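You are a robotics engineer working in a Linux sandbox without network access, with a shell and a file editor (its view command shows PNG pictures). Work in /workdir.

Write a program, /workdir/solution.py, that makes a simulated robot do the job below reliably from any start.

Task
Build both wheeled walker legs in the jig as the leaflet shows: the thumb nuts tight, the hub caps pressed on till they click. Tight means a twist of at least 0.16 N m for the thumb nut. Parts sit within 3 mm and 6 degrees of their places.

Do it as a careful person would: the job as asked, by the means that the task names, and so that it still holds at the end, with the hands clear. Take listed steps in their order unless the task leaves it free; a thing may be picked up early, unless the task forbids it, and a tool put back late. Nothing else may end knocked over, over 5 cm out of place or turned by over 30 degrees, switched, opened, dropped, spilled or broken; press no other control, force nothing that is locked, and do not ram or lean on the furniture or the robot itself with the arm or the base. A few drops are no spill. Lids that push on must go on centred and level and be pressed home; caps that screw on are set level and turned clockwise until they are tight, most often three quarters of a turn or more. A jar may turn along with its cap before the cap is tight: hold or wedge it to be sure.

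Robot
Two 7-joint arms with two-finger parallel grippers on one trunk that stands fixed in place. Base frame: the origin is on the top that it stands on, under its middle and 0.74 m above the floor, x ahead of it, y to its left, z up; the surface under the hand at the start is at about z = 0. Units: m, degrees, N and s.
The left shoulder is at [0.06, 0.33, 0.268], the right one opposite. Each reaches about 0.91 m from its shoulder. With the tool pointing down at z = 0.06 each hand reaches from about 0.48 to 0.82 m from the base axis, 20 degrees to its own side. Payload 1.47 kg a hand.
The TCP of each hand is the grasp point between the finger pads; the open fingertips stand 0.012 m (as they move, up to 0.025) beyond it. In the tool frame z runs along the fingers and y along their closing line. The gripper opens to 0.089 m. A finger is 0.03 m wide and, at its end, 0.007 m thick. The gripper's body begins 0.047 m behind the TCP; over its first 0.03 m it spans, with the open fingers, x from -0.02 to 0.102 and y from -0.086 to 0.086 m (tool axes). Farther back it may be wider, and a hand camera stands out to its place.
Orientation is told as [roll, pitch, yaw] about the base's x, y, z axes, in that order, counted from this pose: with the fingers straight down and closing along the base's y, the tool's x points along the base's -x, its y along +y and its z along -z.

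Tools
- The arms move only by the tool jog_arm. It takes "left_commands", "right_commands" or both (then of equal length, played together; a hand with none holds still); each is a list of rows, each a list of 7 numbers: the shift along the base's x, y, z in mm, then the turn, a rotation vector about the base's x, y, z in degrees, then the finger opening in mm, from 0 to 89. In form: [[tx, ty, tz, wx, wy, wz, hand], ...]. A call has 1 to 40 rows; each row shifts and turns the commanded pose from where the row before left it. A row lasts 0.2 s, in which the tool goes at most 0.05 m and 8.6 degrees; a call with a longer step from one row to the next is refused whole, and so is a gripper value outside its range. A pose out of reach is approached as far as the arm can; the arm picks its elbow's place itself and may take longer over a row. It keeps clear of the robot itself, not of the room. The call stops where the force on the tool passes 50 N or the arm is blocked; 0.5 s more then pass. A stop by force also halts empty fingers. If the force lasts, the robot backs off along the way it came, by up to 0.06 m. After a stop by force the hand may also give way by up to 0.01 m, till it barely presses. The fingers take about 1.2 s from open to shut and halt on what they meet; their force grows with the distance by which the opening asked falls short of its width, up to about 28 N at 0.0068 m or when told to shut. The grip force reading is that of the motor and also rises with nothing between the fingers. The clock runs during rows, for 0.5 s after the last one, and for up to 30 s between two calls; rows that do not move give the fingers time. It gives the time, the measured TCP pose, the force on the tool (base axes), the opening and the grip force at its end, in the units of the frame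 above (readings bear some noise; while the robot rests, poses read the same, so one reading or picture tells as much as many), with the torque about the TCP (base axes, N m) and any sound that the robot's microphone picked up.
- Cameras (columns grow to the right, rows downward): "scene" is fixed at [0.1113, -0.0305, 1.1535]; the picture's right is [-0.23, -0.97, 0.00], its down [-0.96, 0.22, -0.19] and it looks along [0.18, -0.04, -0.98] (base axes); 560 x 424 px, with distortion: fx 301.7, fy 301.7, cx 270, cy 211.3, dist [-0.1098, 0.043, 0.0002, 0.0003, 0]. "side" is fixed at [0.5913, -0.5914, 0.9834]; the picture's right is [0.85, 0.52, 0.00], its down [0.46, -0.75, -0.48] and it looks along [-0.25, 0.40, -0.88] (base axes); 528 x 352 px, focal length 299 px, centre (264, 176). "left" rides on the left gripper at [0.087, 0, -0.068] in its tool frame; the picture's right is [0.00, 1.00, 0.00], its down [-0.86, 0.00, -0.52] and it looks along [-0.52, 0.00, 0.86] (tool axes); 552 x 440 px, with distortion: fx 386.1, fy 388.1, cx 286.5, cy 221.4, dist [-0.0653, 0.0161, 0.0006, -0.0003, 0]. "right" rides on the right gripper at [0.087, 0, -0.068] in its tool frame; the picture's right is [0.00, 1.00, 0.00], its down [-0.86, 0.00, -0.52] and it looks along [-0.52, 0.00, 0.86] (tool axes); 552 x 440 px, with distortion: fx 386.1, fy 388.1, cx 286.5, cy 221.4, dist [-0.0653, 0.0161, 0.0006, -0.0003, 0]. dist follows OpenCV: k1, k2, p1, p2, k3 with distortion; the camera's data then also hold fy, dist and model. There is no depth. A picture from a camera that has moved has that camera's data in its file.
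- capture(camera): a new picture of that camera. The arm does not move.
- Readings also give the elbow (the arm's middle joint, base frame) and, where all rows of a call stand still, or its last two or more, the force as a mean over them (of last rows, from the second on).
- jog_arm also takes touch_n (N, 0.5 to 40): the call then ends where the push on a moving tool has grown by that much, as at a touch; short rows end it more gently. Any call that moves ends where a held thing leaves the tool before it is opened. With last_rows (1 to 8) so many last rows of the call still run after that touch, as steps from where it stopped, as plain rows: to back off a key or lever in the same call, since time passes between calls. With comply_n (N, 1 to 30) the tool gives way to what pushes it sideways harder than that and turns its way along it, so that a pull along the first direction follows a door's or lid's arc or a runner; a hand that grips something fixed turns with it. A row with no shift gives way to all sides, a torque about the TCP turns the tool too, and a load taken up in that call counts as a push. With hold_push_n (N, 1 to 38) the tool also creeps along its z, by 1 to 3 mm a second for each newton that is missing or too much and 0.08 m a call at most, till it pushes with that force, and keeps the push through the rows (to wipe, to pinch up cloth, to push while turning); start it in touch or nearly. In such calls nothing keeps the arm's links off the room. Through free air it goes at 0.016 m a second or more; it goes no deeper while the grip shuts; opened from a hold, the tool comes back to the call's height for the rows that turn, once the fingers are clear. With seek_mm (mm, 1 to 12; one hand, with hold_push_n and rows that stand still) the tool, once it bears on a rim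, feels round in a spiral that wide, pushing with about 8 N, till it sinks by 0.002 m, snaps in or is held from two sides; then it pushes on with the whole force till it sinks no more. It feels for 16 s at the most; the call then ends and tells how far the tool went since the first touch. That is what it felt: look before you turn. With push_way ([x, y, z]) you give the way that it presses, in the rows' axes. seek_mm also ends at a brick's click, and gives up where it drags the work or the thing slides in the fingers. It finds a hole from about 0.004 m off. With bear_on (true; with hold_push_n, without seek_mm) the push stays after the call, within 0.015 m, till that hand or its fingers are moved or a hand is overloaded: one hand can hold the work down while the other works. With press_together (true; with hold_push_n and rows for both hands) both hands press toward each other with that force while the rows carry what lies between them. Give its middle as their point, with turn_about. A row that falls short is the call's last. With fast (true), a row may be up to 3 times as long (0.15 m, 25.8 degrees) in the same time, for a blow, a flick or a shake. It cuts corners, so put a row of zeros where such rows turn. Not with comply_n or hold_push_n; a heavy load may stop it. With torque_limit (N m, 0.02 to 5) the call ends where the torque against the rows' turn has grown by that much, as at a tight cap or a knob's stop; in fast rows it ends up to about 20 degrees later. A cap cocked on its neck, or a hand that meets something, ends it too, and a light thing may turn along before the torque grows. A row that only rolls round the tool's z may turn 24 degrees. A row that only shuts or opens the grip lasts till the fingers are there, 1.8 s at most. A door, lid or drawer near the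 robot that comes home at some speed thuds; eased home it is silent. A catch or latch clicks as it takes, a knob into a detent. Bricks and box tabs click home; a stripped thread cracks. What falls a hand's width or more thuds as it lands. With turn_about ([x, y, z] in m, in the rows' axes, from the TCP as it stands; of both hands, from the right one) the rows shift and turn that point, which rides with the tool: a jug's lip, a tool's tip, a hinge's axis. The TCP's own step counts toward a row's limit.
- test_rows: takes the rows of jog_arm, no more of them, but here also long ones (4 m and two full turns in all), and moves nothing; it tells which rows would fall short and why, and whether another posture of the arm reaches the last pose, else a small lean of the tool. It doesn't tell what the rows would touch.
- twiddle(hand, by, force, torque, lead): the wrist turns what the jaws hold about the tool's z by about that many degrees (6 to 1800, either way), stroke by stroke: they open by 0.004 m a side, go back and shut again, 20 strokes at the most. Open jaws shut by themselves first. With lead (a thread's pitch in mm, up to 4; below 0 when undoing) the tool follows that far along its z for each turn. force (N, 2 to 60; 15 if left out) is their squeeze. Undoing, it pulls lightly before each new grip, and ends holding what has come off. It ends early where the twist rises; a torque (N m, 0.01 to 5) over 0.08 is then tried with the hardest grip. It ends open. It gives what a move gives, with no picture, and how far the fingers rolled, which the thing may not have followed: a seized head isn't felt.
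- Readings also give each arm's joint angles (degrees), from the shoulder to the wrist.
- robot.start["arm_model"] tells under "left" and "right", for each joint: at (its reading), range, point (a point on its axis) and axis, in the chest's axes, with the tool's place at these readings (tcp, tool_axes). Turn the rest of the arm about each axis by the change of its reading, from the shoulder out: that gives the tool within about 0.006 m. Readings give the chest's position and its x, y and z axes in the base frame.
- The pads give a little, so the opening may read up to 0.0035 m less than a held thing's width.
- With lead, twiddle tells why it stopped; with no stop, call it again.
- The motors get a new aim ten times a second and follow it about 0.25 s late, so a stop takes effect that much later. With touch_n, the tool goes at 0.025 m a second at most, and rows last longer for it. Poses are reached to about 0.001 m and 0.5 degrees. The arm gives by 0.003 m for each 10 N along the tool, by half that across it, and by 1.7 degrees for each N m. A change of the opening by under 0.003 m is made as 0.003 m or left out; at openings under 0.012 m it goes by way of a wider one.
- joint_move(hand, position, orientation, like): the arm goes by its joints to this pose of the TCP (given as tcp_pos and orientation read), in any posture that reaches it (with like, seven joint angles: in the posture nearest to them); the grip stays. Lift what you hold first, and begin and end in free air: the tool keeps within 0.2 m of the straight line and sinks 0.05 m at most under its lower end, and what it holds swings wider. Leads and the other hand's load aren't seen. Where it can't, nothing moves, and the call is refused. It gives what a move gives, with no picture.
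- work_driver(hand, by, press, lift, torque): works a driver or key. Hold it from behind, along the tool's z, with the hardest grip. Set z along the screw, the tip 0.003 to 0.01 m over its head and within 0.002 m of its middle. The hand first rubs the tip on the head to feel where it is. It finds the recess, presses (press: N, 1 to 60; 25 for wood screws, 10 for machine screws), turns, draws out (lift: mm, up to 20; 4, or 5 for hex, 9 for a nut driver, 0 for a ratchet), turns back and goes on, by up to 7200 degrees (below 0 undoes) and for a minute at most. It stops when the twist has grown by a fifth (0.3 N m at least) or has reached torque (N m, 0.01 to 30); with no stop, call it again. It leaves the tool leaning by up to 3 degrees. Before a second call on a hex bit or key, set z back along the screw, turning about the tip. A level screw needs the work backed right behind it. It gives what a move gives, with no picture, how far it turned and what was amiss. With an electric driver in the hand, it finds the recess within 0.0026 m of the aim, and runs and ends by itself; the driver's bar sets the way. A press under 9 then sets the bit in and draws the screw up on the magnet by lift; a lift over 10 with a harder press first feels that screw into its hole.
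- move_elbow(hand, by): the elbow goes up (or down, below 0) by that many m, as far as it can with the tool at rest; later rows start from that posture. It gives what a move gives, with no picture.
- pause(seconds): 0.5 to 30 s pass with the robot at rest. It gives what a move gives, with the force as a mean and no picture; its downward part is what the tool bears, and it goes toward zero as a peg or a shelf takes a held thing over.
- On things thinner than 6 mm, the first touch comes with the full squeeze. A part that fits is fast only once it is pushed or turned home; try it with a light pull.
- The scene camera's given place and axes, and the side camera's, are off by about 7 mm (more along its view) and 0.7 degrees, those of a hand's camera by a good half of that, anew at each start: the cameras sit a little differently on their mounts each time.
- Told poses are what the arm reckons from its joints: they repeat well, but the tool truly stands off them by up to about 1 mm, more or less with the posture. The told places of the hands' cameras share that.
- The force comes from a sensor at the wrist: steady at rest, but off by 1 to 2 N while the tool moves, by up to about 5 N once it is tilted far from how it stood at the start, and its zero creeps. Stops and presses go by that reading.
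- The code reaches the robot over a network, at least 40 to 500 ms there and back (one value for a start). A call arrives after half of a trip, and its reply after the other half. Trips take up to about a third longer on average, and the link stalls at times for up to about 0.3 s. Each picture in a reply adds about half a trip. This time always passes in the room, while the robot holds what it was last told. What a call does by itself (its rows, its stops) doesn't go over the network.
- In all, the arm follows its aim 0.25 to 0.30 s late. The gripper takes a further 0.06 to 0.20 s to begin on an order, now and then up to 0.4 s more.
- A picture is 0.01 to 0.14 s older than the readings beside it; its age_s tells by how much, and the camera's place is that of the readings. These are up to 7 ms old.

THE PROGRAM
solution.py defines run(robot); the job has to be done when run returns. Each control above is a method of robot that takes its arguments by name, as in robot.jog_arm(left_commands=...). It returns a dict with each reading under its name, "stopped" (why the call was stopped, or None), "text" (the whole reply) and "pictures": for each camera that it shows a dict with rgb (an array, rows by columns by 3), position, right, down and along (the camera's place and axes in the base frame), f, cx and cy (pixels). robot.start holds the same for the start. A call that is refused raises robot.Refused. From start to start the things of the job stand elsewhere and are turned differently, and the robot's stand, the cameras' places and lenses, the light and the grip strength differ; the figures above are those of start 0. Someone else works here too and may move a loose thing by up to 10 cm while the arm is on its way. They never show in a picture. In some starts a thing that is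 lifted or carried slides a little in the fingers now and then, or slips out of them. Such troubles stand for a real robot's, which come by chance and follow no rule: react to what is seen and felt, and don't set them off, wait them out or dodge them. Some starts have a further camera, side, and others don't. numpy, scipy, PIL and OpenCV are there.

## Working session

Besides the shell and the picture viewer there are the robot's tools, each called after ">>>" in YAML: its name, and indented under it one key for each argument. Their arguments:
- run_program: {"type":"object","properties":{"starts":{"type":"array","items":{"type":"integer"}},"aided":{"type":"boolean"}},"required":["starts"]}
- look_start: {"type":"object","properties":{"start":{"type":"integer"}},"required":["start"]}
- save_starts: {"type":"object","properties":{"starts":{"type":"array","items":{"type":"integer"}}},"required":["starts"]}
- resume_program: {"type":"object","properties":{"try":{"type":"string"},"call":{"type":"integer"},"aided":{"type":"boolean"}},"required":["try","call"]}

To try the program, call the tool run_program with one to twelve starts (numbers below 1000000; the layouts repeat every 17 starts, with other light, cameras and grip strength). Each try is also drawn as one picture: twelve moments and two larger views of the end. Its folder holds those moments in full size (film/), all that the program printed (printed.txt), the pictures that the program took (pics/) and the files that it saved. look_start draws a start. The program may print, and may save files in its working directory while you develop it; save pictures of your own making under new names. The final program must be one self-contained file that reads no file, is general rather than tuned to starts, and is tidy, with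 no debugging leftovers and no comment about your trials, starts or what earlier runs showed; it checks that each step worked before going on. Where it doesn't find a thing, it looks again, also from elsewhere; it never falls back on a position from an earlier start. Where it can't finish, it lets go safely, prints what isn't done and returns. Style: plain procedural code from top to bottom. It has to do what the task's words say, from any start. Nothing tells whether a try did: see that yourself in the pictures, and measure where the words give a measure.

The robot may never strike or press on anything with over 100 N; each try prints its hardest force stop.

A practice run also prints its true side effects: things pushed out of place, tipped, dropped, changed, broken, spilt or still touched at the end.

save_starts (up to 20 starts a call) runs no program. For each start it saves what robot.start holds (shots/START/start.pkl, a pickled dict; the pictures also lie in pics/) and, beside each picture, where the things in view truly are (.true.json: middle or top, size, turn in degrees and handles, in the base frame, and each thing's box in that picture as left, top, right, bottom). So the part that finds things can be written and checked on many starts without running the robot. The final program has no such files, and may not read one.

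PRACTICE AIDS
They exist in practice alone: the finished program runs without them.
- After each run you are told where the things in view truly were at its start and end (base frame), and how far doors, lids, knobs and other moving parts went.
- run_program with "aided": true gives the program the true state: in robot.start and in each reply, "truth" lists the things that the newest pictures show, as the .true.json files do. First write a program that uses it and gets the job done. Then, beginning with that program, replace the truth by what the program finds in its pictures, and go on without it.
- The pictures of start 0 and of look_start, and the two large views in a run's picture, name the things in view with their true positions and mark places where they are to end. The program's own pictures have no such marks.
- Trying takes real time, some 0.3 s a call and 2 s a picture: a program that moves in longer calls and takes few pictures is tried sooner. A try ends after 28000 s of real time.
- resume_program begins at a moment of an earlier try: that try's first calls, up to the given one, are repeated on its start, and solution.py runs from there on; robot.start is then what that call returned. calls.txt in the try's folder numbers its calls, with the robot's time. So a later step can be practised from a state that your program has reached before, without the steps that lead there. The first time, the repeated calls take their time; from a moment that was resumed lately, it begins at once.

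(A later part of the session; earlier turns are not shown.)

```bash
cd /workdir; ls; ls src dev runs; cat build.sh
```

```text
build.sh
dev
pics
runs
shots
solution.py
src
start0
dev:
cal005.npy
cal005b.npy
geo.py
hull.pkl
kin.py
lib0.py
mont.py
offline.py
t1.py
t10.py
t2.py
t3.py
t4.py
t5.py
t6.py
t6b.py
t7.py
t8.py
t9.py
vis0.py

runs:
002_start0
003_start0
004_start2
005_start1

src:
a_head.py
b_arm.py
c_vision.py
#!/bin/sh
# usage: build.sh [job files...]
cd /workdir; cat src/a_head.py src/b_arm.py src/c_vision.py "$@" > solution.py; python3 -m py_compile solution.py
```

```bash
cd /workdir; cat src/a_head.py; cat src/b_arm.py
```

```text
"""Builds two wheeled walker legs in their jig.

The order is the leaflet's, two of each: leg, spacer, bearing, wheel, bearing,
thumb nut, hub cap. Lengths are in metres and angles in degrees unless noted.
"""
from types import SimpleNamespace

import cv2
import numpy as np
from scipy.sparse.csgraph import dijkstra
from scipy.spatial.transform import Rotation

HANDS = ("left", "right")
OTHER = {"left": "right", "right": "left"}
SIDE = {"left": 1.0, "right": -1.0}
UP = np.array([0.0, 0.0, 1.0])
DOWN = np.diag([-1.0, 1.0, -1.0])
HOVER = 0.185

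# The jig and a leg, each about its middle, with x pointing away from the axle.
PLATE = np.array([0.1504, 0.1095, 0.012])
POCKET_Y = 0.072
AXLE_X, AXLE_TOP = -0.115, 0.090
HOLES_X = np.arange(5) * 0.025 - 0.015
PEG_PITCH, PEG_SEAT = 0.058, 0.020

# Radius, height, width at the grip, and how far over its foot the fingertips take it.
PARTS = {
    "leg": SimpleNamespace(radius=0.016, height=0.028, width=0.0254, hold=0.006),
    "spacer": SimpleNamespace(radius=0.008, height=0.012, width=0.016, hold=0.002),
    "bearing": SimpleNamespace(radius=0.011, height=0.007, width=0.022, hold=0.001),
    "wheel": SimpleNamespace(radius=0.0625, height=0.036, width=0.046, hold=0.020),
    "nut": SimpleNamespace(radius=0.013, height=0.0126, width=0.026, hold=0.003),
    "cap": SimpleNamespace(radius=0.023, height=0.026, width=0.046, hold=0.006),
}

# What is known of the robot and the room; filled in by run().
world = SimpleNamespace()


def spin(degrees):
    """The matrix of a turn about the vertical."""
    c, s = np.cos(np.radians(degrees)), np.sin(np.radians(degrees))
    return np.array([[c, -s, 0], [s, c, 0], [0, 0, 1]])


def turn(vector):
    """The matrix of a rotation vector in radians."""
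    return Rotation.from_rotvec(vector).as_matrix()


def wrap(degrees):
    return (degrees + 180.0) % 360.0 - 180.0


def apart(a, b):
    """The distance between two points as seen from above."""
    return float(np.hypot(a[0] - b[0], a[1] - b[1]))


def at_height(p, z):
    return np.array([p[0], p[1], z])


def new_thing(kind, p, yaw=0.0):
    """A thing on the table: p is the middle of its foot."""
    return SimpleNamespace(kind=kind, p=np.array(p, float), yaw=float(yaw), built=False)


def on_thing(thing, points):
    """Points given in a thing's own axes, in the base frame."""
    return np.asarray(points, float) @ spin(thing.yaw).T + thing.p


# ---------------------------------------------------------------- the arms' shape

SHOULDER = {hand: np.array([0.06, 0.33 * SIDE[hand], 0.268]) for hand in HANDS}
SIGNS = {"left": np.array([-1.0, 1, -1, 1, -1, 1, -1]), "right": np.ones(7)}
LINK_STEP = np.array([[0, 0, 0], [0, 0, 0], [0, 0, 0.293], [0.0525, 0, 0],
                      [-0.0775, 0, 0.3425], [0, 0, 0], [-0.076, 0, 0.097]])
LOW = np.array([-175.0, -116, -175, -3, -175, -95, -175])
HIGH = np.array([175.0, 118, 175, 181, 175, 178, 175])

# Link, two ends and radius, for the right arm; the left one is its mirror image.
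CAPSULES = [
    (0, (0, 0, -0.24), (0, 0, -0.06), 0.064), (0, (0, -0.012, 0), (0, 0, 0), 0.060),
    (1, (0, 0.078, 0), (0, 0.072, 0.13), 0.054), (1, (0, 0, 0.13), (0, 0, 0.23), 0.056),
    (2, (0, 0, -0.06), (0.0525, 0.025, 0), 0.054),
    (3, (0, 0.025, 0), (0, -0.074, 0), 0.052), (3, (0, -0.074, 0), (-0.0775, -0.068, 0.085), 0.050),
    (3, (-0.0775, 0, 0.085), (-0.0775, 0, 0.18), 0.050),
    (4, (0, -0.02, -0.14), (0, -0.062, -0.07), 0.034), (4, (0, -0.062, -0.07), (0, -0.06, 0), 0.034),
    (5, (0, -0.05, 0), (0, 0.018, 0), 0.046), (5, (0, 0.01, 0), (-0.076, 0, -0.015), 0.046),
    (5, (-0.076, 0, -0.015), (-0.076, 0, 0.11), 0.044),
]
# The mast of the overhead camera, between the arms.
MAST = [((0, 0, 0.03), (0, 0, 0.06), 0.050), ((0.06, 0, 0.095), (-0.085, 0, 0.095), 0.036),
        ((0, 0, 0.10), (-0.17, 0, 0.76), 0.028), ((-0.12, -0.04, 0.81), (-0.12, 0.04, 0.81), 0.065)]


def chain(a, b, radius):
    """Balls (x, y, z, radius) that fill a capsule."""
    a, b = np.array(a, float), np.array(b, float)
    count = 2 + int(np.linalg.norm(b - a) / (0.8 * radius))
    return [(*(a + (b - a) * t), radius) for t in np.linspace(0, 1, count)]


LINK_BALLS = np.array([(link, *ball) for link, *capsule in CAPSULES for ball in chain(*capsule)])
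MAST_BALLS = np.array([ball for capsule in MAST for ball in chain(*capsule)])


def tip_depth(opening):
    """How far the fingertips stand beyond the TCP."""
    return float(np.interp(opening, [0, 0.008, 0.018, 0.036, 0.046, 0.060, 0.075, 0.089],
                           [0.0242, 0.0249, 0.0253, 0.0245, 0.0233, 0.0210, 0.0173, 0.0121]))


def gripper_balls(opening):
    """The fingers, the gripper's body and its camera as balls in the tool frame."""
    tip, half = tip_depth(opening), opening / 2
    balls = [(0.093, 0, -0.085, 0.026), (0.095, 0, -0.105, 0.024), (0.055, 0, -0.11, 0.020),
             (-0.045, 0, -0.11, 0.034)]
    for s in (-1, 1):
        balls += [(x, s * (half + 0.0035), tip - back, 0.0045)
                  for x in (-0.011, 0, 0.011) for back in (0.0045, 0.013)]
        balls += [(x, s * (half + 0.006), tip - back, 0.009) for x in (-0.007, 0.007) for back in (0.026, 0.040)]
        balls += [(0, s * (half + 0.016), tip - 0.056, 0.018), (0, s * (0.040 + 0.3 * opening), -0.062, 0.021),
                  (0, s * 0.02, -0.071, 0.024), (0, s * 0.045, -0.09, 0.025), (0, s * 0.02, -0.11, 0.040)]
    return np.array(balls)


def link_frames(hand, joints):
    """Origins and axes of the seven links and the tool, for each row of joint angles."""
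    q = np.radians(np.atleast_2d(joints)) * SIGNS[hand]
    p, R = np.tile(SHOULDER[hand], (len(q), 1)), np.tile(np.eye(3), (len(q), 1, 1))
    origins, axes = np.empty((len(q), 8, 3)), np.empty((len(q), 8, 3, 3))
    for i in range(7):
        p = p + R @ LINK_STEP[i]
        c, s = np.cos(q[:, i, None]), np.sin(q[:, i, None])
        x, y, z = R[:, :, 0], R[:, :, 1], R[:, :, 2]
        R = np.stack([c * x - s * z, y, s * x + c * z] if i % 2 else [c * x + s * y, c * y - s * x, z], 2)
        origins[:, i], axes[:, i] = p, R
    origins[:, 7], axes[:, 7] = p + 0.1498 * R[:, :, 2], R * [-1, -1, 1]
    return origins, axes


def jacobian(hand, origins, axes):
    pivots = np.stack([axes[:, i, :, 1 if i % 2 else 2] for i in range(7)], 1) * SIGNS[hand][:, None]
    return np.concatenate([np.cross(pivots, origins[:, 7:] - origins[:, :7]), 0.25 * pivots], 2).transpose(0, 2, 1)


def solve_joints(hand, p, R, seeds, rounds=25):
    """Joint angles for tool poses, each near its seed, and which of them were found."""
    q = np.array(np.atleast_2d(seeds), float)
    for k in range(rounds + 1):
        origins, axes = link_frames(hand, q)
        twist = Rotation.from_matrix(R @ axes[:, 7].transpose(0, 2, 1)).as_rotvec()
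        error = np.hstack([p - origins[:, 7], 0.25 * twist])
        size = np.linalg.norm(error, axis=1)
        if k == rounds or size.max() < 1e-5:
            break
        J = jacobian(hand, origins, axes)
        damping = (1e-6 + 0.05 * size[:, None, None] ** 2) * np.eye(6)
        step = J.transpose(0, 2, 1) @ np.linalg.solve(J @ J.transpose(0, 2, 1) + damping, error[:, :, None])
        q += np.degrees(step[:, :, 0])
        q[:, ::2] = wrap(q[:, ::2])
        q[:, 1::2] = np.clip(q[:, 1::2], LOW[1::2], HIGH[1::2])
    return q, (size < 3e-4) & (q >= LOW).all(1) & (q <= HIGH).all(1)


def arm_balls(hand, joints, load=None):
    """Centres, radii and link numbers of the balls that cover an arm and what it holds."""
    origins, axes = link_frames(hand, joints)
    tool = gripper_balls(world.opening[hand])
    load = world.load[hand] if load is None else load
    tool = np.vstack([tool, load])
    link = np.r_[LINK_BALLS[:, 0], np.full(len(tool), 7)].astype(int)
    local = np.vstack([LINK_BALLS[:, 1:4] * [1, SIGNS[hand][0], 1], tool[:, :3]])
    centres = origins[:, link] + np.einsum("nbij,bj->nbi", axes[:, link], local)
    return centres, np.r_[LINK_BALLS[:, 4], tool[:, 3]], link


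# ---------------------------------------------------------------- keeping clear

def ball_gap(centres, radii, others, other_radii):
    """For each set of balls, the least gap to the other balls."""
    a, b = centres.astype(np.float32), others.astype(np.float32)
    square = (a * a).sum(-1)[..., :, None] + (b * b).sum(-1)[..., None, :] - 2 * a @ np.swapaxes(b, -1, -2)
    return ((np.sqrt(np.maximum(square, 0)) - other_radii.astype(np.float32)).min(-1) - radii).min(-1)


def room_gap(centres, radii):
    """For each set of balls, the least gap to the walls, the leaflet and the mast."""
    x, y, z = np.moveaxis(centres, -1, 0)
    gap = np.minimum(np.minimum(world.walls["left"] - y, y - world.walls["right"]), world.walls["far"] - x)
    ahead, beside = x - world.jig.p[0] - 0.175, np.abs(y - world.jig.p[1]) - 0.235
    over = np.maximum(0.587 * z - 0.81 * ahead, z - 0.275)
    leaflet = np.hypot(np.maximum(over, 0), np.maximum(beside, 0)) + np.minimum(np.maximum(over, beside), 0)
    gap = (np.minimum(gap, leaflet) - radii).min(-1)
    return np.minimum(gap, ball_gap(centres, radii, MAST_BALLS[:, :3], MAST_BALLS[:, 3]))


def footprints(things):
    """Rows of x, y, yaw, half length, half width, corner radius and top for what stands on the table."""
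    jig = world.jig
    rows = [(*jig.p[:2], jig.yaw, *PLATE[:2], 0, PLATE[2])]
    rows += [(*on_thing(jig, (x, y, 0))[:2], jig.yaw, 0.024, 0.028, 0, 0.026)
             for x in (-0.123, 0.123) for y in (-POCKET_Y, POCKET_Y)]
    for thing in things:
        x, y, z = thing.p
        if thing.kind == "board":
            rows.append((x, y, thing.yaw, 0.085, 0.0275, 0, 0.012))
            rows += [(*on_thing(thing, (k * PEG_PITCH, 0, 0))[:2], 0, 0, 0, 0.004, 0.026) for k in (-1, 0, 1)]
        elif thing.kind == "leg":
            rows.append((x, y, thing.yaw, 0.135, 0.016, 0, z + 0.028))
            rows.append((*on_thing(thing, (AXLE_X, 0, 0))[:2], 0, 0, 0, 0.004, z + AXLE_TOP))
        else:
            rows.append((x, y, 0, 0, 0, PARTS[thing.kind].radius, z + PARTS[thing.kind].height))
    return np.array(rows)


def table_gap(centres, radii, prints):
    """For each set of balls, the least gap to the footprints."""
    dx, dy = centres[..., 0, None] - prints[:, 0], centres[..., 1, None] - prints[:, 1]
    c, s = np.cos(np.radians(prints[:, 2])), np.sin(np.radians(prints[:, 2]))
    u, v = np.abs(c * dx + s * dy) - prints[:, 3], np.abs(c * dy - s * dx) - prints[:, 4]
    aside = np.hypot(np.maximum(u, 0), np.maximum(v, 0)) + np.minimum(np.maximum(u, v), 0) - prints[:, 5]
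    over = centres[..., 2, None] - prints[:, 6]
    gap = np.hypot(np.maximum(aside, 0), np.maximum(over, 0)) + np.minimum(np.maximum(aside, over), 0)
    return (gap.min(-1) - radii).min(-1)


def arm_gap(hand, joints, others=(), aloft=False):
    """For each posture, the least gap to the room, to itself and to the other arm in the given postures.

    With aloft the whole hand also has to stay above all that stands on the table.
    """
    centres, radii, link = arm_balls(hand, joints)
    moving = np.arange(len(link)) > np.flatnonzero(link == 0)[-3]
    gap = room_gap(centres[:, moving], radii[moving])
    for near, far in ((link <= 1, link >= 4), (link == 2, link >= 5), ((link == 3) | (link == 4), link == 7)):
        own = ball_gap(centres[:, near], radii[near], centres[:, far], radii[far])
        gap = np.minimum(gap, 2 * own + 0.012)
    high = (link >= 2) & ((link < 7) | aloft)
    gap = np.minimum(gap, (centres[:, high, 2] - radii[high]).min(1) - 0.105)
    theirs, their_radii, their_link = arm_balls(OTHER[hand], others if len(others) else np.zeros(7))
    fixed = (their_link == 0) | (len(others) > 0)
    for posture in theirs:
        gap = np.minimum(gap, ball_gap(centres, radii, posture[fixed], their_radii[fixed]))
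    return gap


# ---------------------------------------------------------------- readings and straight moves

def tool_axes(yaw, tilt=0.0):
    """Tool axes with the fingers down, tilted about their closing line and then turned."""
    return Rotation.from_euler("yz", [tilt, yaw], degrees=True).as_matrix() @ DOWN


def tcp(hand):
    return np.array(world.now[hand + "_tcp_pos"], float)


def axes_of(hand):
    return Rotation.from_euler("xyz", world.now[hand + "_orientation"], degrees=True).as_matrix() @ DOWN


def joints_of(hand):
    return np.array(world.now[hand + "_joint angles"], float)


def width_of(hand):
    return float(world.now[hand + "_gripper_width"])


def lift_force(hand):
    return float(world.now[hand + "_wrist_force"][2])


def call(name, **arguments):
    """Makes a call of the robot and keeps its readings."""
    world.now = getattr(world.robot, name)(**arguments)
    world.heard += world.now["text"].lower()
    return world.now


def jog(hand, rows, **options):
    """Plays rows of (shift, turn) with the fingers' present order; tells why it stopped, if it did."""
    rows = [[float(v) for v in (*np.multiply(shift, 1000), *twist, world.opening[hand] * 1000)]
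            for shift, twist in rows]
    return call("jog_arm", **{hand + "_commands": rows}, **options)["stopped"]


def glide(hand, p, R=None, step=0.025, **options):
    """Moves the tool along a straight line."""
    shift = np.asarray(p) - tcp(hand)
    twist = np.zeros(3) if R is None else Rotation.from_matrix(R @ axes_of(hand).T).as_rotvec(degrees=True)
    count = int(np.clip(np.ceil(max(np.linalg.norm(shift) / step, np.linalg.norm(twist) / 6)), 1, 40))
    return jog(hand, [(shift / count, twist / count)] * count, **options)


def settle(hand, p, R):
    """Moves to a pose and corrects what is left over."""
    for _ in range(4):
        stopped = glide(hand, p, R)
        twist = Rotation.from_matrix(R @ axes_of(hand).T).magnitude()
        if stopped or (np.linalg.norm(tcp(hand) - p) < 0.00025 and twist < 0.005):
            break
    return not stopped and np.linalg.norm(tcp(hand) - p) < 0.001


def set_fingers(hand, opening):
    world.opening[hand] = float(np.clip(opening, 0, 0.089))
    jog(hand, [(np.zeros(3), np.zeros(3))])


def rise(hand, z=HOVER):
    if tcp(hand)[2] < z - 0.001:
        glide(hand, at_height(tcp(hand), z))


# ---------------------------------------------------------------- choosing postures and ways

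def choose_posture(hand, poses, top=None, wrist_room=20.0):
    """The best of the tool poses (position, axes, penalty), and the joint angles to reach it with.

    With top, the arm is to come straight down on the pose from that height, and the angles are those up there.
    """
    places, turns, penalties = (np.array(column) for column in zip(*poses))
    now, rng = joints_of(hand), world.rng
    pick = rng.integers(len(poses), size=420)
    seeds = rng.uniform(LOW, HIGH, (len(pick), 7))
    seeds[:300] = now + rng.normal(size=(300, 7)) * [35, 20, 35, 20, 35, 20, 100]
    seeds[150:300, 4] += 180 * rng.integers(2, size=150)
    best = None
    for spread in (14.0, 6.0, 0.0):
        q, found = solve_joints(hand, places[pick], turns[pick], seeds)
        q, pick = q[found], pick[found]
        if not len(q):
            break
        gap, slack, ease = np.ones(len(q)), np.full(len(q), 90.0), np.ones(len(q))
        for share in (0.0,) if top is None else (0.0, 0.3, 0.65, 1.0):
            if share:
                above = places[pick] + UP * share * np.maximum(top - places[pick, 2:], 0)
                raised, found = solve_joints(hand, above, turns[pick], q, 6)
                gap[~found | (np.abs(raised - q).max(1) > 30)] = -1
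                q = raised
            gap = np.minimum(gap, arm_gap(hand, q))
            slack = np.minimum(slack, (np.minimum(q - LOW, HIGH - q) - np.eye(7)[6] * (wrist_room - 4)).min(1))
            ease = np.minimum(ease, np.linalg.svd(jacobian(hand, *link_frames(hand, q)), compute_uv=False)[:, -1])
        cost = (penalties[pick] + (np.abs(q - now) * [1, 1, 1, 0.5, 0.7, 0.5, 0.2]).sum(1) / 150
                + 8 * np.clip(1 - gap / 0.055, 0, None) ** 2 + 2 * np.clip(1 - slack / 20, 0, None) ** 2
                + 4 * np.clip(1 - ease / 0.09, 0, None) ** 2)
        fits = (gap > 0.012) & (slack > 4) & (ease > 0.02)
        order = np.argsort(cost + 50 * ~fits)[:12]
        if fits[order[0]] and (best is None or cost[order[0]] < best.cost):
            k = order[0]
            best = SimpleNamespace(hand=hand, cost=cost[k], joints=q[k], p=places[pick[k]], R=turns[pick[k]],
                                   gap=gap[k])
        parents = rng.choice(order, 110)
        seeds = q[parents] + rng.normal(size=(110, 7)) * spread
        pick = np.where(rng.random(110) < 0.3, rng.integers(len(poses), size=110), pick[parents])
    return best


def between(a, b):
    return np.linspace(a, b, 2 + int(np.abs(b - a).max() / 3))


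def find_way(hand, goal, others):
    """Postures that lead from the present one to the goal, with straight joint moves between them."""
    start = joints_of(hand)
    ends = arm_gap(hand, [start, goal], others, aloft=True)
    carrying = len(world.load[hand]) > 0
    lean = np.minimum(np.cos(np.radians(40 if carrying else 110)),
                      -link_frames(hand, [start, goal])[1][:, 7, 2, 2].max() - 0.05)

    def free(q, margin):
        from_ends = np.stack([np.abs(q - end).max(1) for end in (start, goal)], 1)
        needed = np.minimum(margin, (ends - 0.003 + from_ends * 0.0004).min(1))
        return (arm_gap(hand, q, others, aloft=True) > needed) & (-link_frames(hand, q)[1][:, 7, 2, 2] > lean)

    if free(between(start, goal), 0.028).all():
        return [start, goal]
    for margin, spread in ((0.028, 25), (0.022, 45), (0.014, 70)):
        nodes = start + world.rng.random((700, 1)) * (goal - start)
        nodes += world.rng.normal(size=(700, 7)) * spread * world.rng.uniform(0.3, 1.2, (700, 1))
        origins, axes = link_frames(hand, nodes[:350])
        yaws = np.degrees(np.arctan2(-axes[:, 7, 1, 0], -axes[:, 7, 0, 0]))
        places = np.maximum(origins[:, 7], [-1, -1, HOVER + 0.02])
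        nodes[:350] = solve_joints(hand, places, np.array([tool_axes(yaw) for yaw in yaws]), nodes[:350], 10)[0]
        nodes = nodes[((nodes > LOW + 5) & (nodes < HIGH - 5)).all(1)]
        nodes = np.vstack([start, goal, nodes[free(nodes, margin + 0.006)][:160]])
        lengths = np.linalg.norm((nodes[:, None] - nodes) * [1, 1, 1, 0.8, 0.6, 0.6, 0.3], axis=2) + 15
        checked = set()
        for _ in range(250):
            before = dijkstra(lengths, indices=0, return_predecessors=True)[1]
            if before[1] < 0:
                break
            way = [1]
            while way[0] != 0:
                way.insert(0, before[way[0]])
            for a, b in zip(way, way[1:]):
                if (a, b) not in checked and not free(between(nodes[a], nodes[b]), margin).all():
                    lengths[a, b] = lengths[b, a] = 0
                    break
                checked.add((a, b))
            else:
                return list(nodes[way])
    return None


def follow(hand, way):
    """Takes the arm along a way, in pieces over which the tool goes nearly straight."""
    for a, b in zip(way, way[1:]):
        path = link_frames(hand, np.linspace(a, b, 21))[0][:, 7]
        bow = np.linalg.norm(path - np.linspace(path[0], path[-1], 21), axis=1).max()
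        sag = min(path[0, 2], path[-1, 2]) - path[:, 2].min()
        for q in np.linspace(a, b, 2 + int(max(bow / 0.13, sag / 0.03)))[1:]:
            origins, axes = link_frames(hand, q)
            angles = Rotation.from_matrix(axes[0, 7] @ DOWN).as_euler("xyz", degrees=True)
            try:
                reply = call("joint_move", hand=hand, position=origins[0, 7].tolist(),
                             orientation=angles.tolist(), like=q.tolist())
            except world.robot.Refused as refusal:
                print("REFUSED", hand, np.round(q), refusal)
                return False
            if reply["stopped"] or np.abs(joints_of(hand) - q).max() > 25:
                print("OFF", hand, np.round(q), joints_of(hand), reply["stopped"])
                return False
    return True


def make_room(hand, busy):
    """Parks an arm where it is clear of the other arm's postures."""
    rng, now = world.rng, joints_of(hand)
    rise(hand)
    places = rng.uniform([0.15, 0.12, 0.22], [0.62, 0.62, 0.45], (500, 3)) * [1, SIDE[hand], 1]
    turns = np.array([tool_axes(yaw) for yaw in rng.uniform(-180, 180, 500)])
    q, found = solve_joints(hand, places, turns, now + rng.normal(size=(500, 7)) * [40, 20, 40, 20, 30, 20, 20])
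    q = q[found & ((q > LOW + 12) & (q < HIGH - 12)).all(1)]
    q = q[arm_gap(hand, q, aloft=True) > 0.03]
    centres, radii, link = arm_balls(hand, q)
    theirs, their_radii, _ = arm_balls(OTHER[hand], busy)
    moving = link > 0
    away = np.min([ball_gap(centres[:, moving], radii[moving], posture, their_radii) for posture in theirs], 0)
    cost = (np.abs(q - now)[:, :6].sum(1) / 200 + 8 * np.clip(1 - away / 0.16, 0, None) ** 2
            + 3 * np.clip(1 - arm_gap(hand, q) / 0.06, 0, None))
    for goal in q[np.argsort(cost)[:4]]:
        way = find_way(hand, goal, [joints_of(OTHER[hand])])
        if way and follow(hand, way):
            return True
    return False


def travel(plan):
    """Brings the arm into a planned posture, with the other arm out of its way."""
    hand, other = plan.hand, OTHER[plan.hand]
    rise(hand)
    for _ in range(3):
        way = find_way(hand, plan.joints, ())
        if way is None:
            return False
        busy = np.vstack([between(a, b)[::4] for a, b in zip(way, way[1:])]
                         + [plan.joints, solve_joints(hand, plan.p, plan.R, plan.joints)[0]])
        centres, radii, _ = arm_balls(hand, busy)
        theirs, their_radii, link = arm_balls(other, joints_of(other))
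        if ball_gap(centres, radii, theirs[0, link > 0], their_radii[link > 0]).min() < 0.07:
            make_room(other, busy)
        way = find_way(hand, plan.joints, [joints_of(other)])
        if way and arm_gap(hand, busy[-2:], [joints_of(other)]).min() > 0.008 and follow(hand, way):
            return True
    return False
```

```bash
cd /workdir; cat src/c_vision.py; cat dev/offline.py; cat dev/geo.py; cat dev/mont.py; cat dev/t10.py
```

```text
# ---------------------------------------------------------------- pictures

CAMERA_AT = np.array([0.0866, 0.0, -0.068])
CAMERA_AXES = np.array([[0, -0.8562, -0.5166], [1, 0, 0], [0, -0.5166, 0.8562]])
CAMERA_AXES /= np.linalg.norm(CAMERA_AXES, axis=0)

# Weights on the logarithms of red, green and blue.
RED, YELLOW, BLUE = np.array([1.0, -1, 0]), np.array([0.5, 0.5, -1]), np.array([-1.0, 0, 1])
BRIGHT, WHITE = np.ones(3) / 3, np.array([0.0, 0, 1])


def circle(radius, z, count=40):
    a = np.arange(count) * 2 * np.pi / count
    return np.c_[radius * np.cos(a), radius * np.sin(a), np.full(count, z)]


def lathe(*rings):
    return np.vstack([circle(radius, z) for radius, z in rings])


def box(x0, x1, y0, y1, z0, z1):
    return np.array([[x, y, z] for x in (x0, x1) for y in (y0, y1) for z in (z0, z1)], float)


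def jig_blocks():
    """The corners of the twelve red blocks, each with its lead-in towards the leg."""
    def block(inner, sign, a, b, order):
        profile = [(0, 0.012), (0.0108, 0.012), (0.0108, 0.0258), (0.0028, 0.0258), (0, 0.0219)]
        return np.array([[inner + sign * u, w, z] for u, z in profile for w in (a, b)])[:, order]

    blocks = []
    for y in (-POCKET_Y, POCKET_Y):
        for s in (-1, 1):
            blocks.append(block(y + s * 0.0169, s, -0.1296, -0.0999, [1, 0, 2]))
            blocks.append(block(y + s * 0.0149, s, 0.1113, 0.1329, [1, 0, 2]))
        blocks.append(block(-0.1357, -1, y - 0.0119, y + 0.0119, [0, 1, 2]))
        blocks.append(block(0.1360, 1, y - 0.0098, y + 0.0098, [0, 1, 2]))
    return blocks


# Each look is a list of convex shapes, with the tint that is stronger inside than outside.
LOOKS = {
    "jig": [(box(-PLATE[0], PLATE[0], -PLATE[1], PLATE[1], 0, PLATE[2]), -BLUE)] + [(b, RED) for b in jig_blocks()],
    "leg": [(circle(0.0034, 0.0266, 16) + [x, 0, 0], -BRIGHT) for x in HOLES_X],
    "spacer": [(circle(0.008, 0.012), WHITE), (circle(0.0041, 0.012), -BRIGHT)],
    "bearing": [(circle(0.0093, 0.007), RED), (circle(0.0064, 0.007), -RED)],
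    "wheel": [(circle(0.0506, 0.0248, 80), -BRIGHT), (circle(0.005, 0.031), -BRIGHT)],
    "nut": [(lathe((0.013, 0), (0.013, 0.0126)), YELLOW), (circle(0.0041, 0.0126), -BRIGHT)],
    "cap": [(lathe((0.023, 0), (0.0229, 0.0224), (0.0219, 0.024)), BLUE)],
}


def project(view, points):
    """The pixels of points in the base frame."""
    local = (np.asarray(points) - view.p) @ view.R
    depth = np.maximum(local[..., 2], 1e-3)
    x, y, k = np.clip(local[..., 0] / depth, -3, 3), np.clip(local[..., 1] / depth, -3, 3), view.dist
    r2 = x * x + y * y
    gain = 1 + r2 * (k[0] + r2 * k[1])
    return view.centre + view.focal * np.stack([x * gain + 2 * k[2] * x * y + k[3] * (r2 + 2 * x * x),
                                                y * gain + k[2] * (r2 + 2 * y * y) + 2 * k[3] * x * y], -1)


def pixels(image, uv, outside=0.0):
    uv = np.asarray(uv, np.float32)
    grid = uv if uv.ndim == 3 else uv.reshape(1, -1, 2)
    values = cv2.remap(image, grid[..., 0], grid[..., 1], cv2.INTER_LINEAR, borderValue=(outside,) * 3)
    return values if uv.ndim == 3 else values[0]


def mounted(view, mount):
    """The view with its camera placed on the tool by the given correction."""
    return SimpleNamespace(**{**vars(view), "p": view.tool_p + view.tool_R @ (CAMERA_AT + mount[:3]),
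                              "R": view.tool_R @ CAMERA_AXES @ turn(mount[3:])})


def robot_mask(view, hand):
    """1 where the robot does not stand in the picture's way."""
    clear = np.ones(view.rgb.shape[:2], np.uint8)
    clear[:3], clear[-3:], clear[:, :3], clear[:, -3:] = 0, 0, 0, 0
    balls = [MAST_BALLS]
    for arm in HANDS:
        centres, radii, link = arm_balls(arm, joints_of(arm), np.zeros((0, 4)))
        balls.append(np.c_[centres[0], radii][(link < 5) | (arm != hand)])
    sphere = lathe((0.55, -0.9), (0.9, -0.55), (1.05, 0), (0.9, 0.55), (0.55, 0.9))[::3]
    shapes = [ball[:3] + sphere * ball[3] for ball in np.vstack(balls)]
    if hand in HANDS:
        half, tip = width_of(hand) / 2, tip_depth(width_of(hand))
        for s in (-1, 1):
            for reach, front, back in ((0.009, 0.002, -0.02), (0.015, -0.016, -0.045), (0.04, -0.034, -0.06)):
                finger = box(-0.0175, 0.0175, s * (half - 0.002), s * (half + reach), tip + back, tip + front)
                shapes.append(finger @ view.tool_R.T + view.tool_p)
    for shape in shapes:
        shape = shape[(shape - view.p) @ view.R[:, 2] > 0.02]
        if len(shape) > 3:
            cv2.fillConvexPoly(clear, cv2.convexHull(project(view, shape).round().astype(np.int32)), 0)
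    return clear.astype(np.float32)


def make_view(picture, camera):
    """A picture with its camera's place, taken at the present readings."""
    axes = Rotation.from_matrix(np.array([picture["right"], picture["down"], picture["along"]], float).T)
    view = SimpleNamespace(
        rgb=cv2.GaussianBlur(np.asarray(picture["rgb"], np.float32), (0, 0), 0.6), camera=camera,
        p=np.array(picture["position"], float), R=axes.as_matrix(),
        focal=np.array([picture["f"], picture.get("fy", picture["f"])]),
        centre=np.array([picture["cx"], picture["cy"]]), dist=np.array(picture.get("dist", np.zeros(5))))
    if camera in HANDS:
        view.tool_p, view.tool_R = tcp(camera), view.R @ CAMERA_AXES.T
        view = mounted(view, world.mount[camera])
    view.clear = robot_mask(view, camera)
    return view


def look(hand):
    call("pause", seconds=0.5)
    return make_view(world.robot.capture(camera=hand)["pictures"][hand], hand)


# ---------------------------------------------------------------- fitting outlines to edges

def outline(view, corners):
    """Points along a convex shape's outline, as weights on its corners, and their outward normals."""
    uv = project(view, corners)
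    first = cv2.convexHull(uv.astype(np.float32), returnPoints=False)[:, 0]
    second = np.roll(first, -1)
    sides = uv[second] - uv[first]
    lengths = np.linalg.norm(sides, axis=1) + 1e-9
    ends = np.cumsum(lengths)
    along = np.linspace(0, ends[-1], int(np.clip(ends[-1] / 2.5, 16, 120)), endpoint=False)
    side = np.minimum(np.searchsorted(ends, along, "right"), len(first) - 1)
    share = ((ends[side] - along) / lengths[side])[:, None]
    pick = np.eye(len(corners))
    weights = share * pick[first[side]] + (1 - share) * pick[second[side]]
    return weights, np.c_[sides[side, 1], -sides[side, 0]] / lengths[side, None]


def find_edges(view, uv, normals, tint, reach):
    """Where the tint falls off along each normal, in pixels; by how much; and whether that is in view."""
    steps = np.arange(-reach - 2, reach + 2.01, 0.5)
    line = uv[:, None] + steps[:, None] * normals[:, None]
    rgb = pixels(view.rgb, line)
    log = np.log(rgb + 4)
    fall = log[:, 2:-6] - log[:, 6:-2]
    fall = np.linalg.norm(fall, axis=2) if tint is None else fall @ tint
    best = np.argmax(fall * (1 - 0.4 * (steps[4:-4] / reach) ** 2), 1)
    rows = np.arange(len(uv))
    across = rgb[rows[:, None], best[:, None] + np.arange(9)]
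    jump = across[:, 0] - across[:, -1]
    inside = np.einsum("nkc,nc->nk", across - across[:, -1:], jump) / (np.sum(jump * jump, 1)[:, None] + 1e-6)
    offsets = steps[best] + 0.5 * (np.clip(inside, 0, 1).sum(1) - 0.5)
    return offsets, fall[rows, best], pixels(view.clear, line).min(1) > 0.99


def fit(scene, start, spread, reaches):
    """Fits numbers so that the shapes which scene(numbers) lists as (view, corners, tint) lie on their edges.

    Gives the numbers, and for each shape the share of its outline that is in view and the share found there.
    """
    start, spread = np.array(start, float), np.array(spread, float)
    x = start.copy()
    for reach in reaches:
        marks, in_view = [], []
        for view, corners, tint in scene(x):
            weights, normals = outline(view, corners)
            uv = project(view, weights @ corners)
            offsets, strength, seen = find_edges(view, uv, normals, tint, reach)
            keep = seen & (strength > 0.07)
            marks.append((weights[keep], normals[keep], (uv + offsets[:, None] * normals)[keep]))
            in_view.append((seen.mean(), max(seen.sum(), 1)))

        def misses(numbers):
            return [np.sum((project(view, weights @ corners) - edges) * normals, 1) if len(edges) else np.zeros(0)
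                    for (view, corners, _), (weights, normals, edges) in zip(scene(numbers), marks)]

        miss = np.concatenate(misses(x))
        slopes = np.array([np.concatenate(misses(x + 1e-3 * nudge)) - miss for nudge in np.diag(spread)]).T * 1e3
        step = np.zeros(len(x))
        for _ in range(6):
            trust = 4 / (1 + ((miss + slopes @ step) / (0.22 * reach)) ** 2)
            step = -np.linalg.solve(slopes.T @ (slopes * trust[:, None]) + np.eye(len(x)),
                                    slopes.T @ (trust * miss) + (x - start) / spread)
        x = x + spread * step
    found = [np.sum(np.abs(miss) < 0.9) / count for miss, (_, count) in zip(misses(x), in_view)]
    return x, np.array([share for share, _ in in_view]), np.array(found)


def refine(views, thing, shapes=None, reaches=(8, 4, 2.5, 2), rise_spread=1e-6):
    """The thing fitted to the views, with the share of its outline that was found as its match."""
    shapes = LOOKS[thing.kind] if shapes is None else shapes

    def scene(x):
        placed = [(corners @ spin(x[3]).T + x[:3], tint) for corners, tint in shapes]
        return [(view, corners, tint) for view in views for corners, tint in placed]

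    turned = thing.kind in ("jig", "leg")
    x, seen, found = fit(scene, [*thing.p, thing.yaw], [0.005, 0.005, rise_spread, 3 if turned else 1e-6], reaches)
    fitted = new_thing(thing.kind, x[:3], x[3])
    fitted.seen, fitted.match = seen.mean(), float(seen @ found / max(seen.sum(), 1e-6))
    return fitted


import pickle, sys, json, time, numpy as np, cv2
np.set_printoptions(precision=3,suppress=True,linewidth=200)
def load(*extra):
    g={}
    src=''.join(open('/workdir/src/'+f).read() for f in ('a_head.py','b_arm.py','c_vision.py')+extra)
    exec(compile(src,'sol','exec'),g); return g
def start(s): return pickle.load(open(f'/workdir/shots/{s}/start.pkl','rb'))
def truth(s): return json.load(open(f'/workdir/shots/{s}/pics/000_scene.true.json'))['things']
def init(g,now,jig=(0.39,-0.06)):
    w=g['world']; w.now=now; w.rng=np.random.default_rng(0); w.heard=''
    w.opening={h:0.089 for h in g['HANDS']}; w.load={h:np.zeros((0,4)) for h in g['HANDS']}; w.mount={h:np.zeros(6) for h in g['HANDS']}
    w.jig=g['new_thing']('jig',[*jig,0]); w.walls=dict(left=jig[1]+0.62,right=jig[1]-0.62,far=jig[0]+0.40); w.things=[]
    return w
import numpy as np, cv2, pickle, json
def project(pic,P):
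    P=np.asarray(P,float)-pic['position']
    z=P@pic['along']; x=P@pic['right']/z; y=P@pic['down']/z
    k=pic.get('dist',np.zeros(5)); r2=x*x+y*y
    g=1+k[0]*r2+k[1]*r2*r2+k[4]*r2**3
    xd=x*g+2*k[2]*x*y+k[3]*(r2+2*x*x); yd=y*g+k[2]*(r2+2*y*y)+2*k[3]*x*y
    uv=np.stack([pic['f']*xd+pic['cx'],pic.get('fy',pic['f'])*yd+pic['cy']],-1)
    uv[z<=0]=-1e4
    return uv
def ortho(pic,c,yaw,w,h,res,z=0):
    a=np.radians(yaw); ex=np.array([np.cos(a),np.sin(a),0]); ey=np.array([-np.sin(a),np.cos(a),0])
    j,i=np.meshgrid(np.arange(int(w/res)),np.arange(int(h/res)))
    P=np.array([c[0],c[1],z])+(h/2-i*res)[...,None]*ex+(w/2-j*res)[...,None]*ey
    uv=project(pic,P).astype(np.float32)
    return cv2.remap(np.ascontiguousarray(pic['rgb'][:,:,::-1]),uv[...,0],uv[...,1],cv2.INTER_CUBIC)
def start(s): return pickle.load(open(f'/workdir/shots/{s}/start.pkl','rb'))
def truth(s): return json.load(open(f'/workdir/shots/{s}/pics/000_scene.true.json'))['things']
import cv2,numpy as np,sys
# usage: mont.py out cols scale gamma files...
out,cols,sc,g=sys.argv[1],int(sys.argv[2]),float(sys.argv[3]),float(sys.argv[4])
ims=[]
for f in sys.argv[5:]:
    crop=None
    if '@' in f: f,c=f.split('@'); crop=list(map(int,c.split(',')))
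    im=cv2.imread(f)
    if crop: im=im[crop[1]:crop[3],crop[0]:crop[2]]
    im=(255*(im/255.)**g).astype(np.uint8)
    im=cv2.resize(im,None,fx=sc,fy=sc,interpolation=cv2.INTER_CUBIC if sc>=1 else cv2.INTER_AREA)
    cv2.putText(im,f.split('/')[-1][:-4],(3,14),0,0.5,(0,255,255),1)
    ims.append(im)
H=max(i.shape[0] for i in ims);W=max(i.shape[1] for i in ims)
ims=[cv2.copyMakeBorder(i,0,H-i.shape[0],0,W-i.shape[1],0) for i in ims]
while len(ims)%cols: ims.append(ims[0]*0)
cv2.imwrite(out,np.vstack([np.hstack(ims[k:k+cols]) for k in range(0,len(ims),cols)]))
from offline import *
g=load(); globals().update(g)
for s in (0,2,10,13):
    st=start(s); L=[t for t in truth(s) if 'leaflet' in t['name']][0]['centre']
    w=init(g,st,(L[0]-0.29,L[1]))
    if s==2: w.walls['left']=0.46
    print(s,[arm_gap(h,joints_of(h),[joints_of(OTHER[h])]) for h in HANDS])
    for t in truth(s):
        if t['name'] in('hub cap','thumb nut','walker wheel','spacer'):
            out=[]
            for h in HANDS:
                w.opening[h]=0.05
                t0=time.time(); p=at_height(t['centre'],0.03)
                b=choose_posture(h,[(p,tool_axes(y),0) for y in range(0,360,15)],HOVER); t1=time.time()
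                way=b and find_way(h,b.joints,())
                out.append(f"{h[0]} {t1-t0:.1f}s {time.time()-t1:.1f}s "+('-' if b is None else f"c{b.cost:.1f} g{b.gap*1000:.0f} {np.round(b.joints).astype(int).tolist()} way {way and len(way)}"))
            print('  ',t['name'][:8],t['centre'][:2],' | '.join(out))
```

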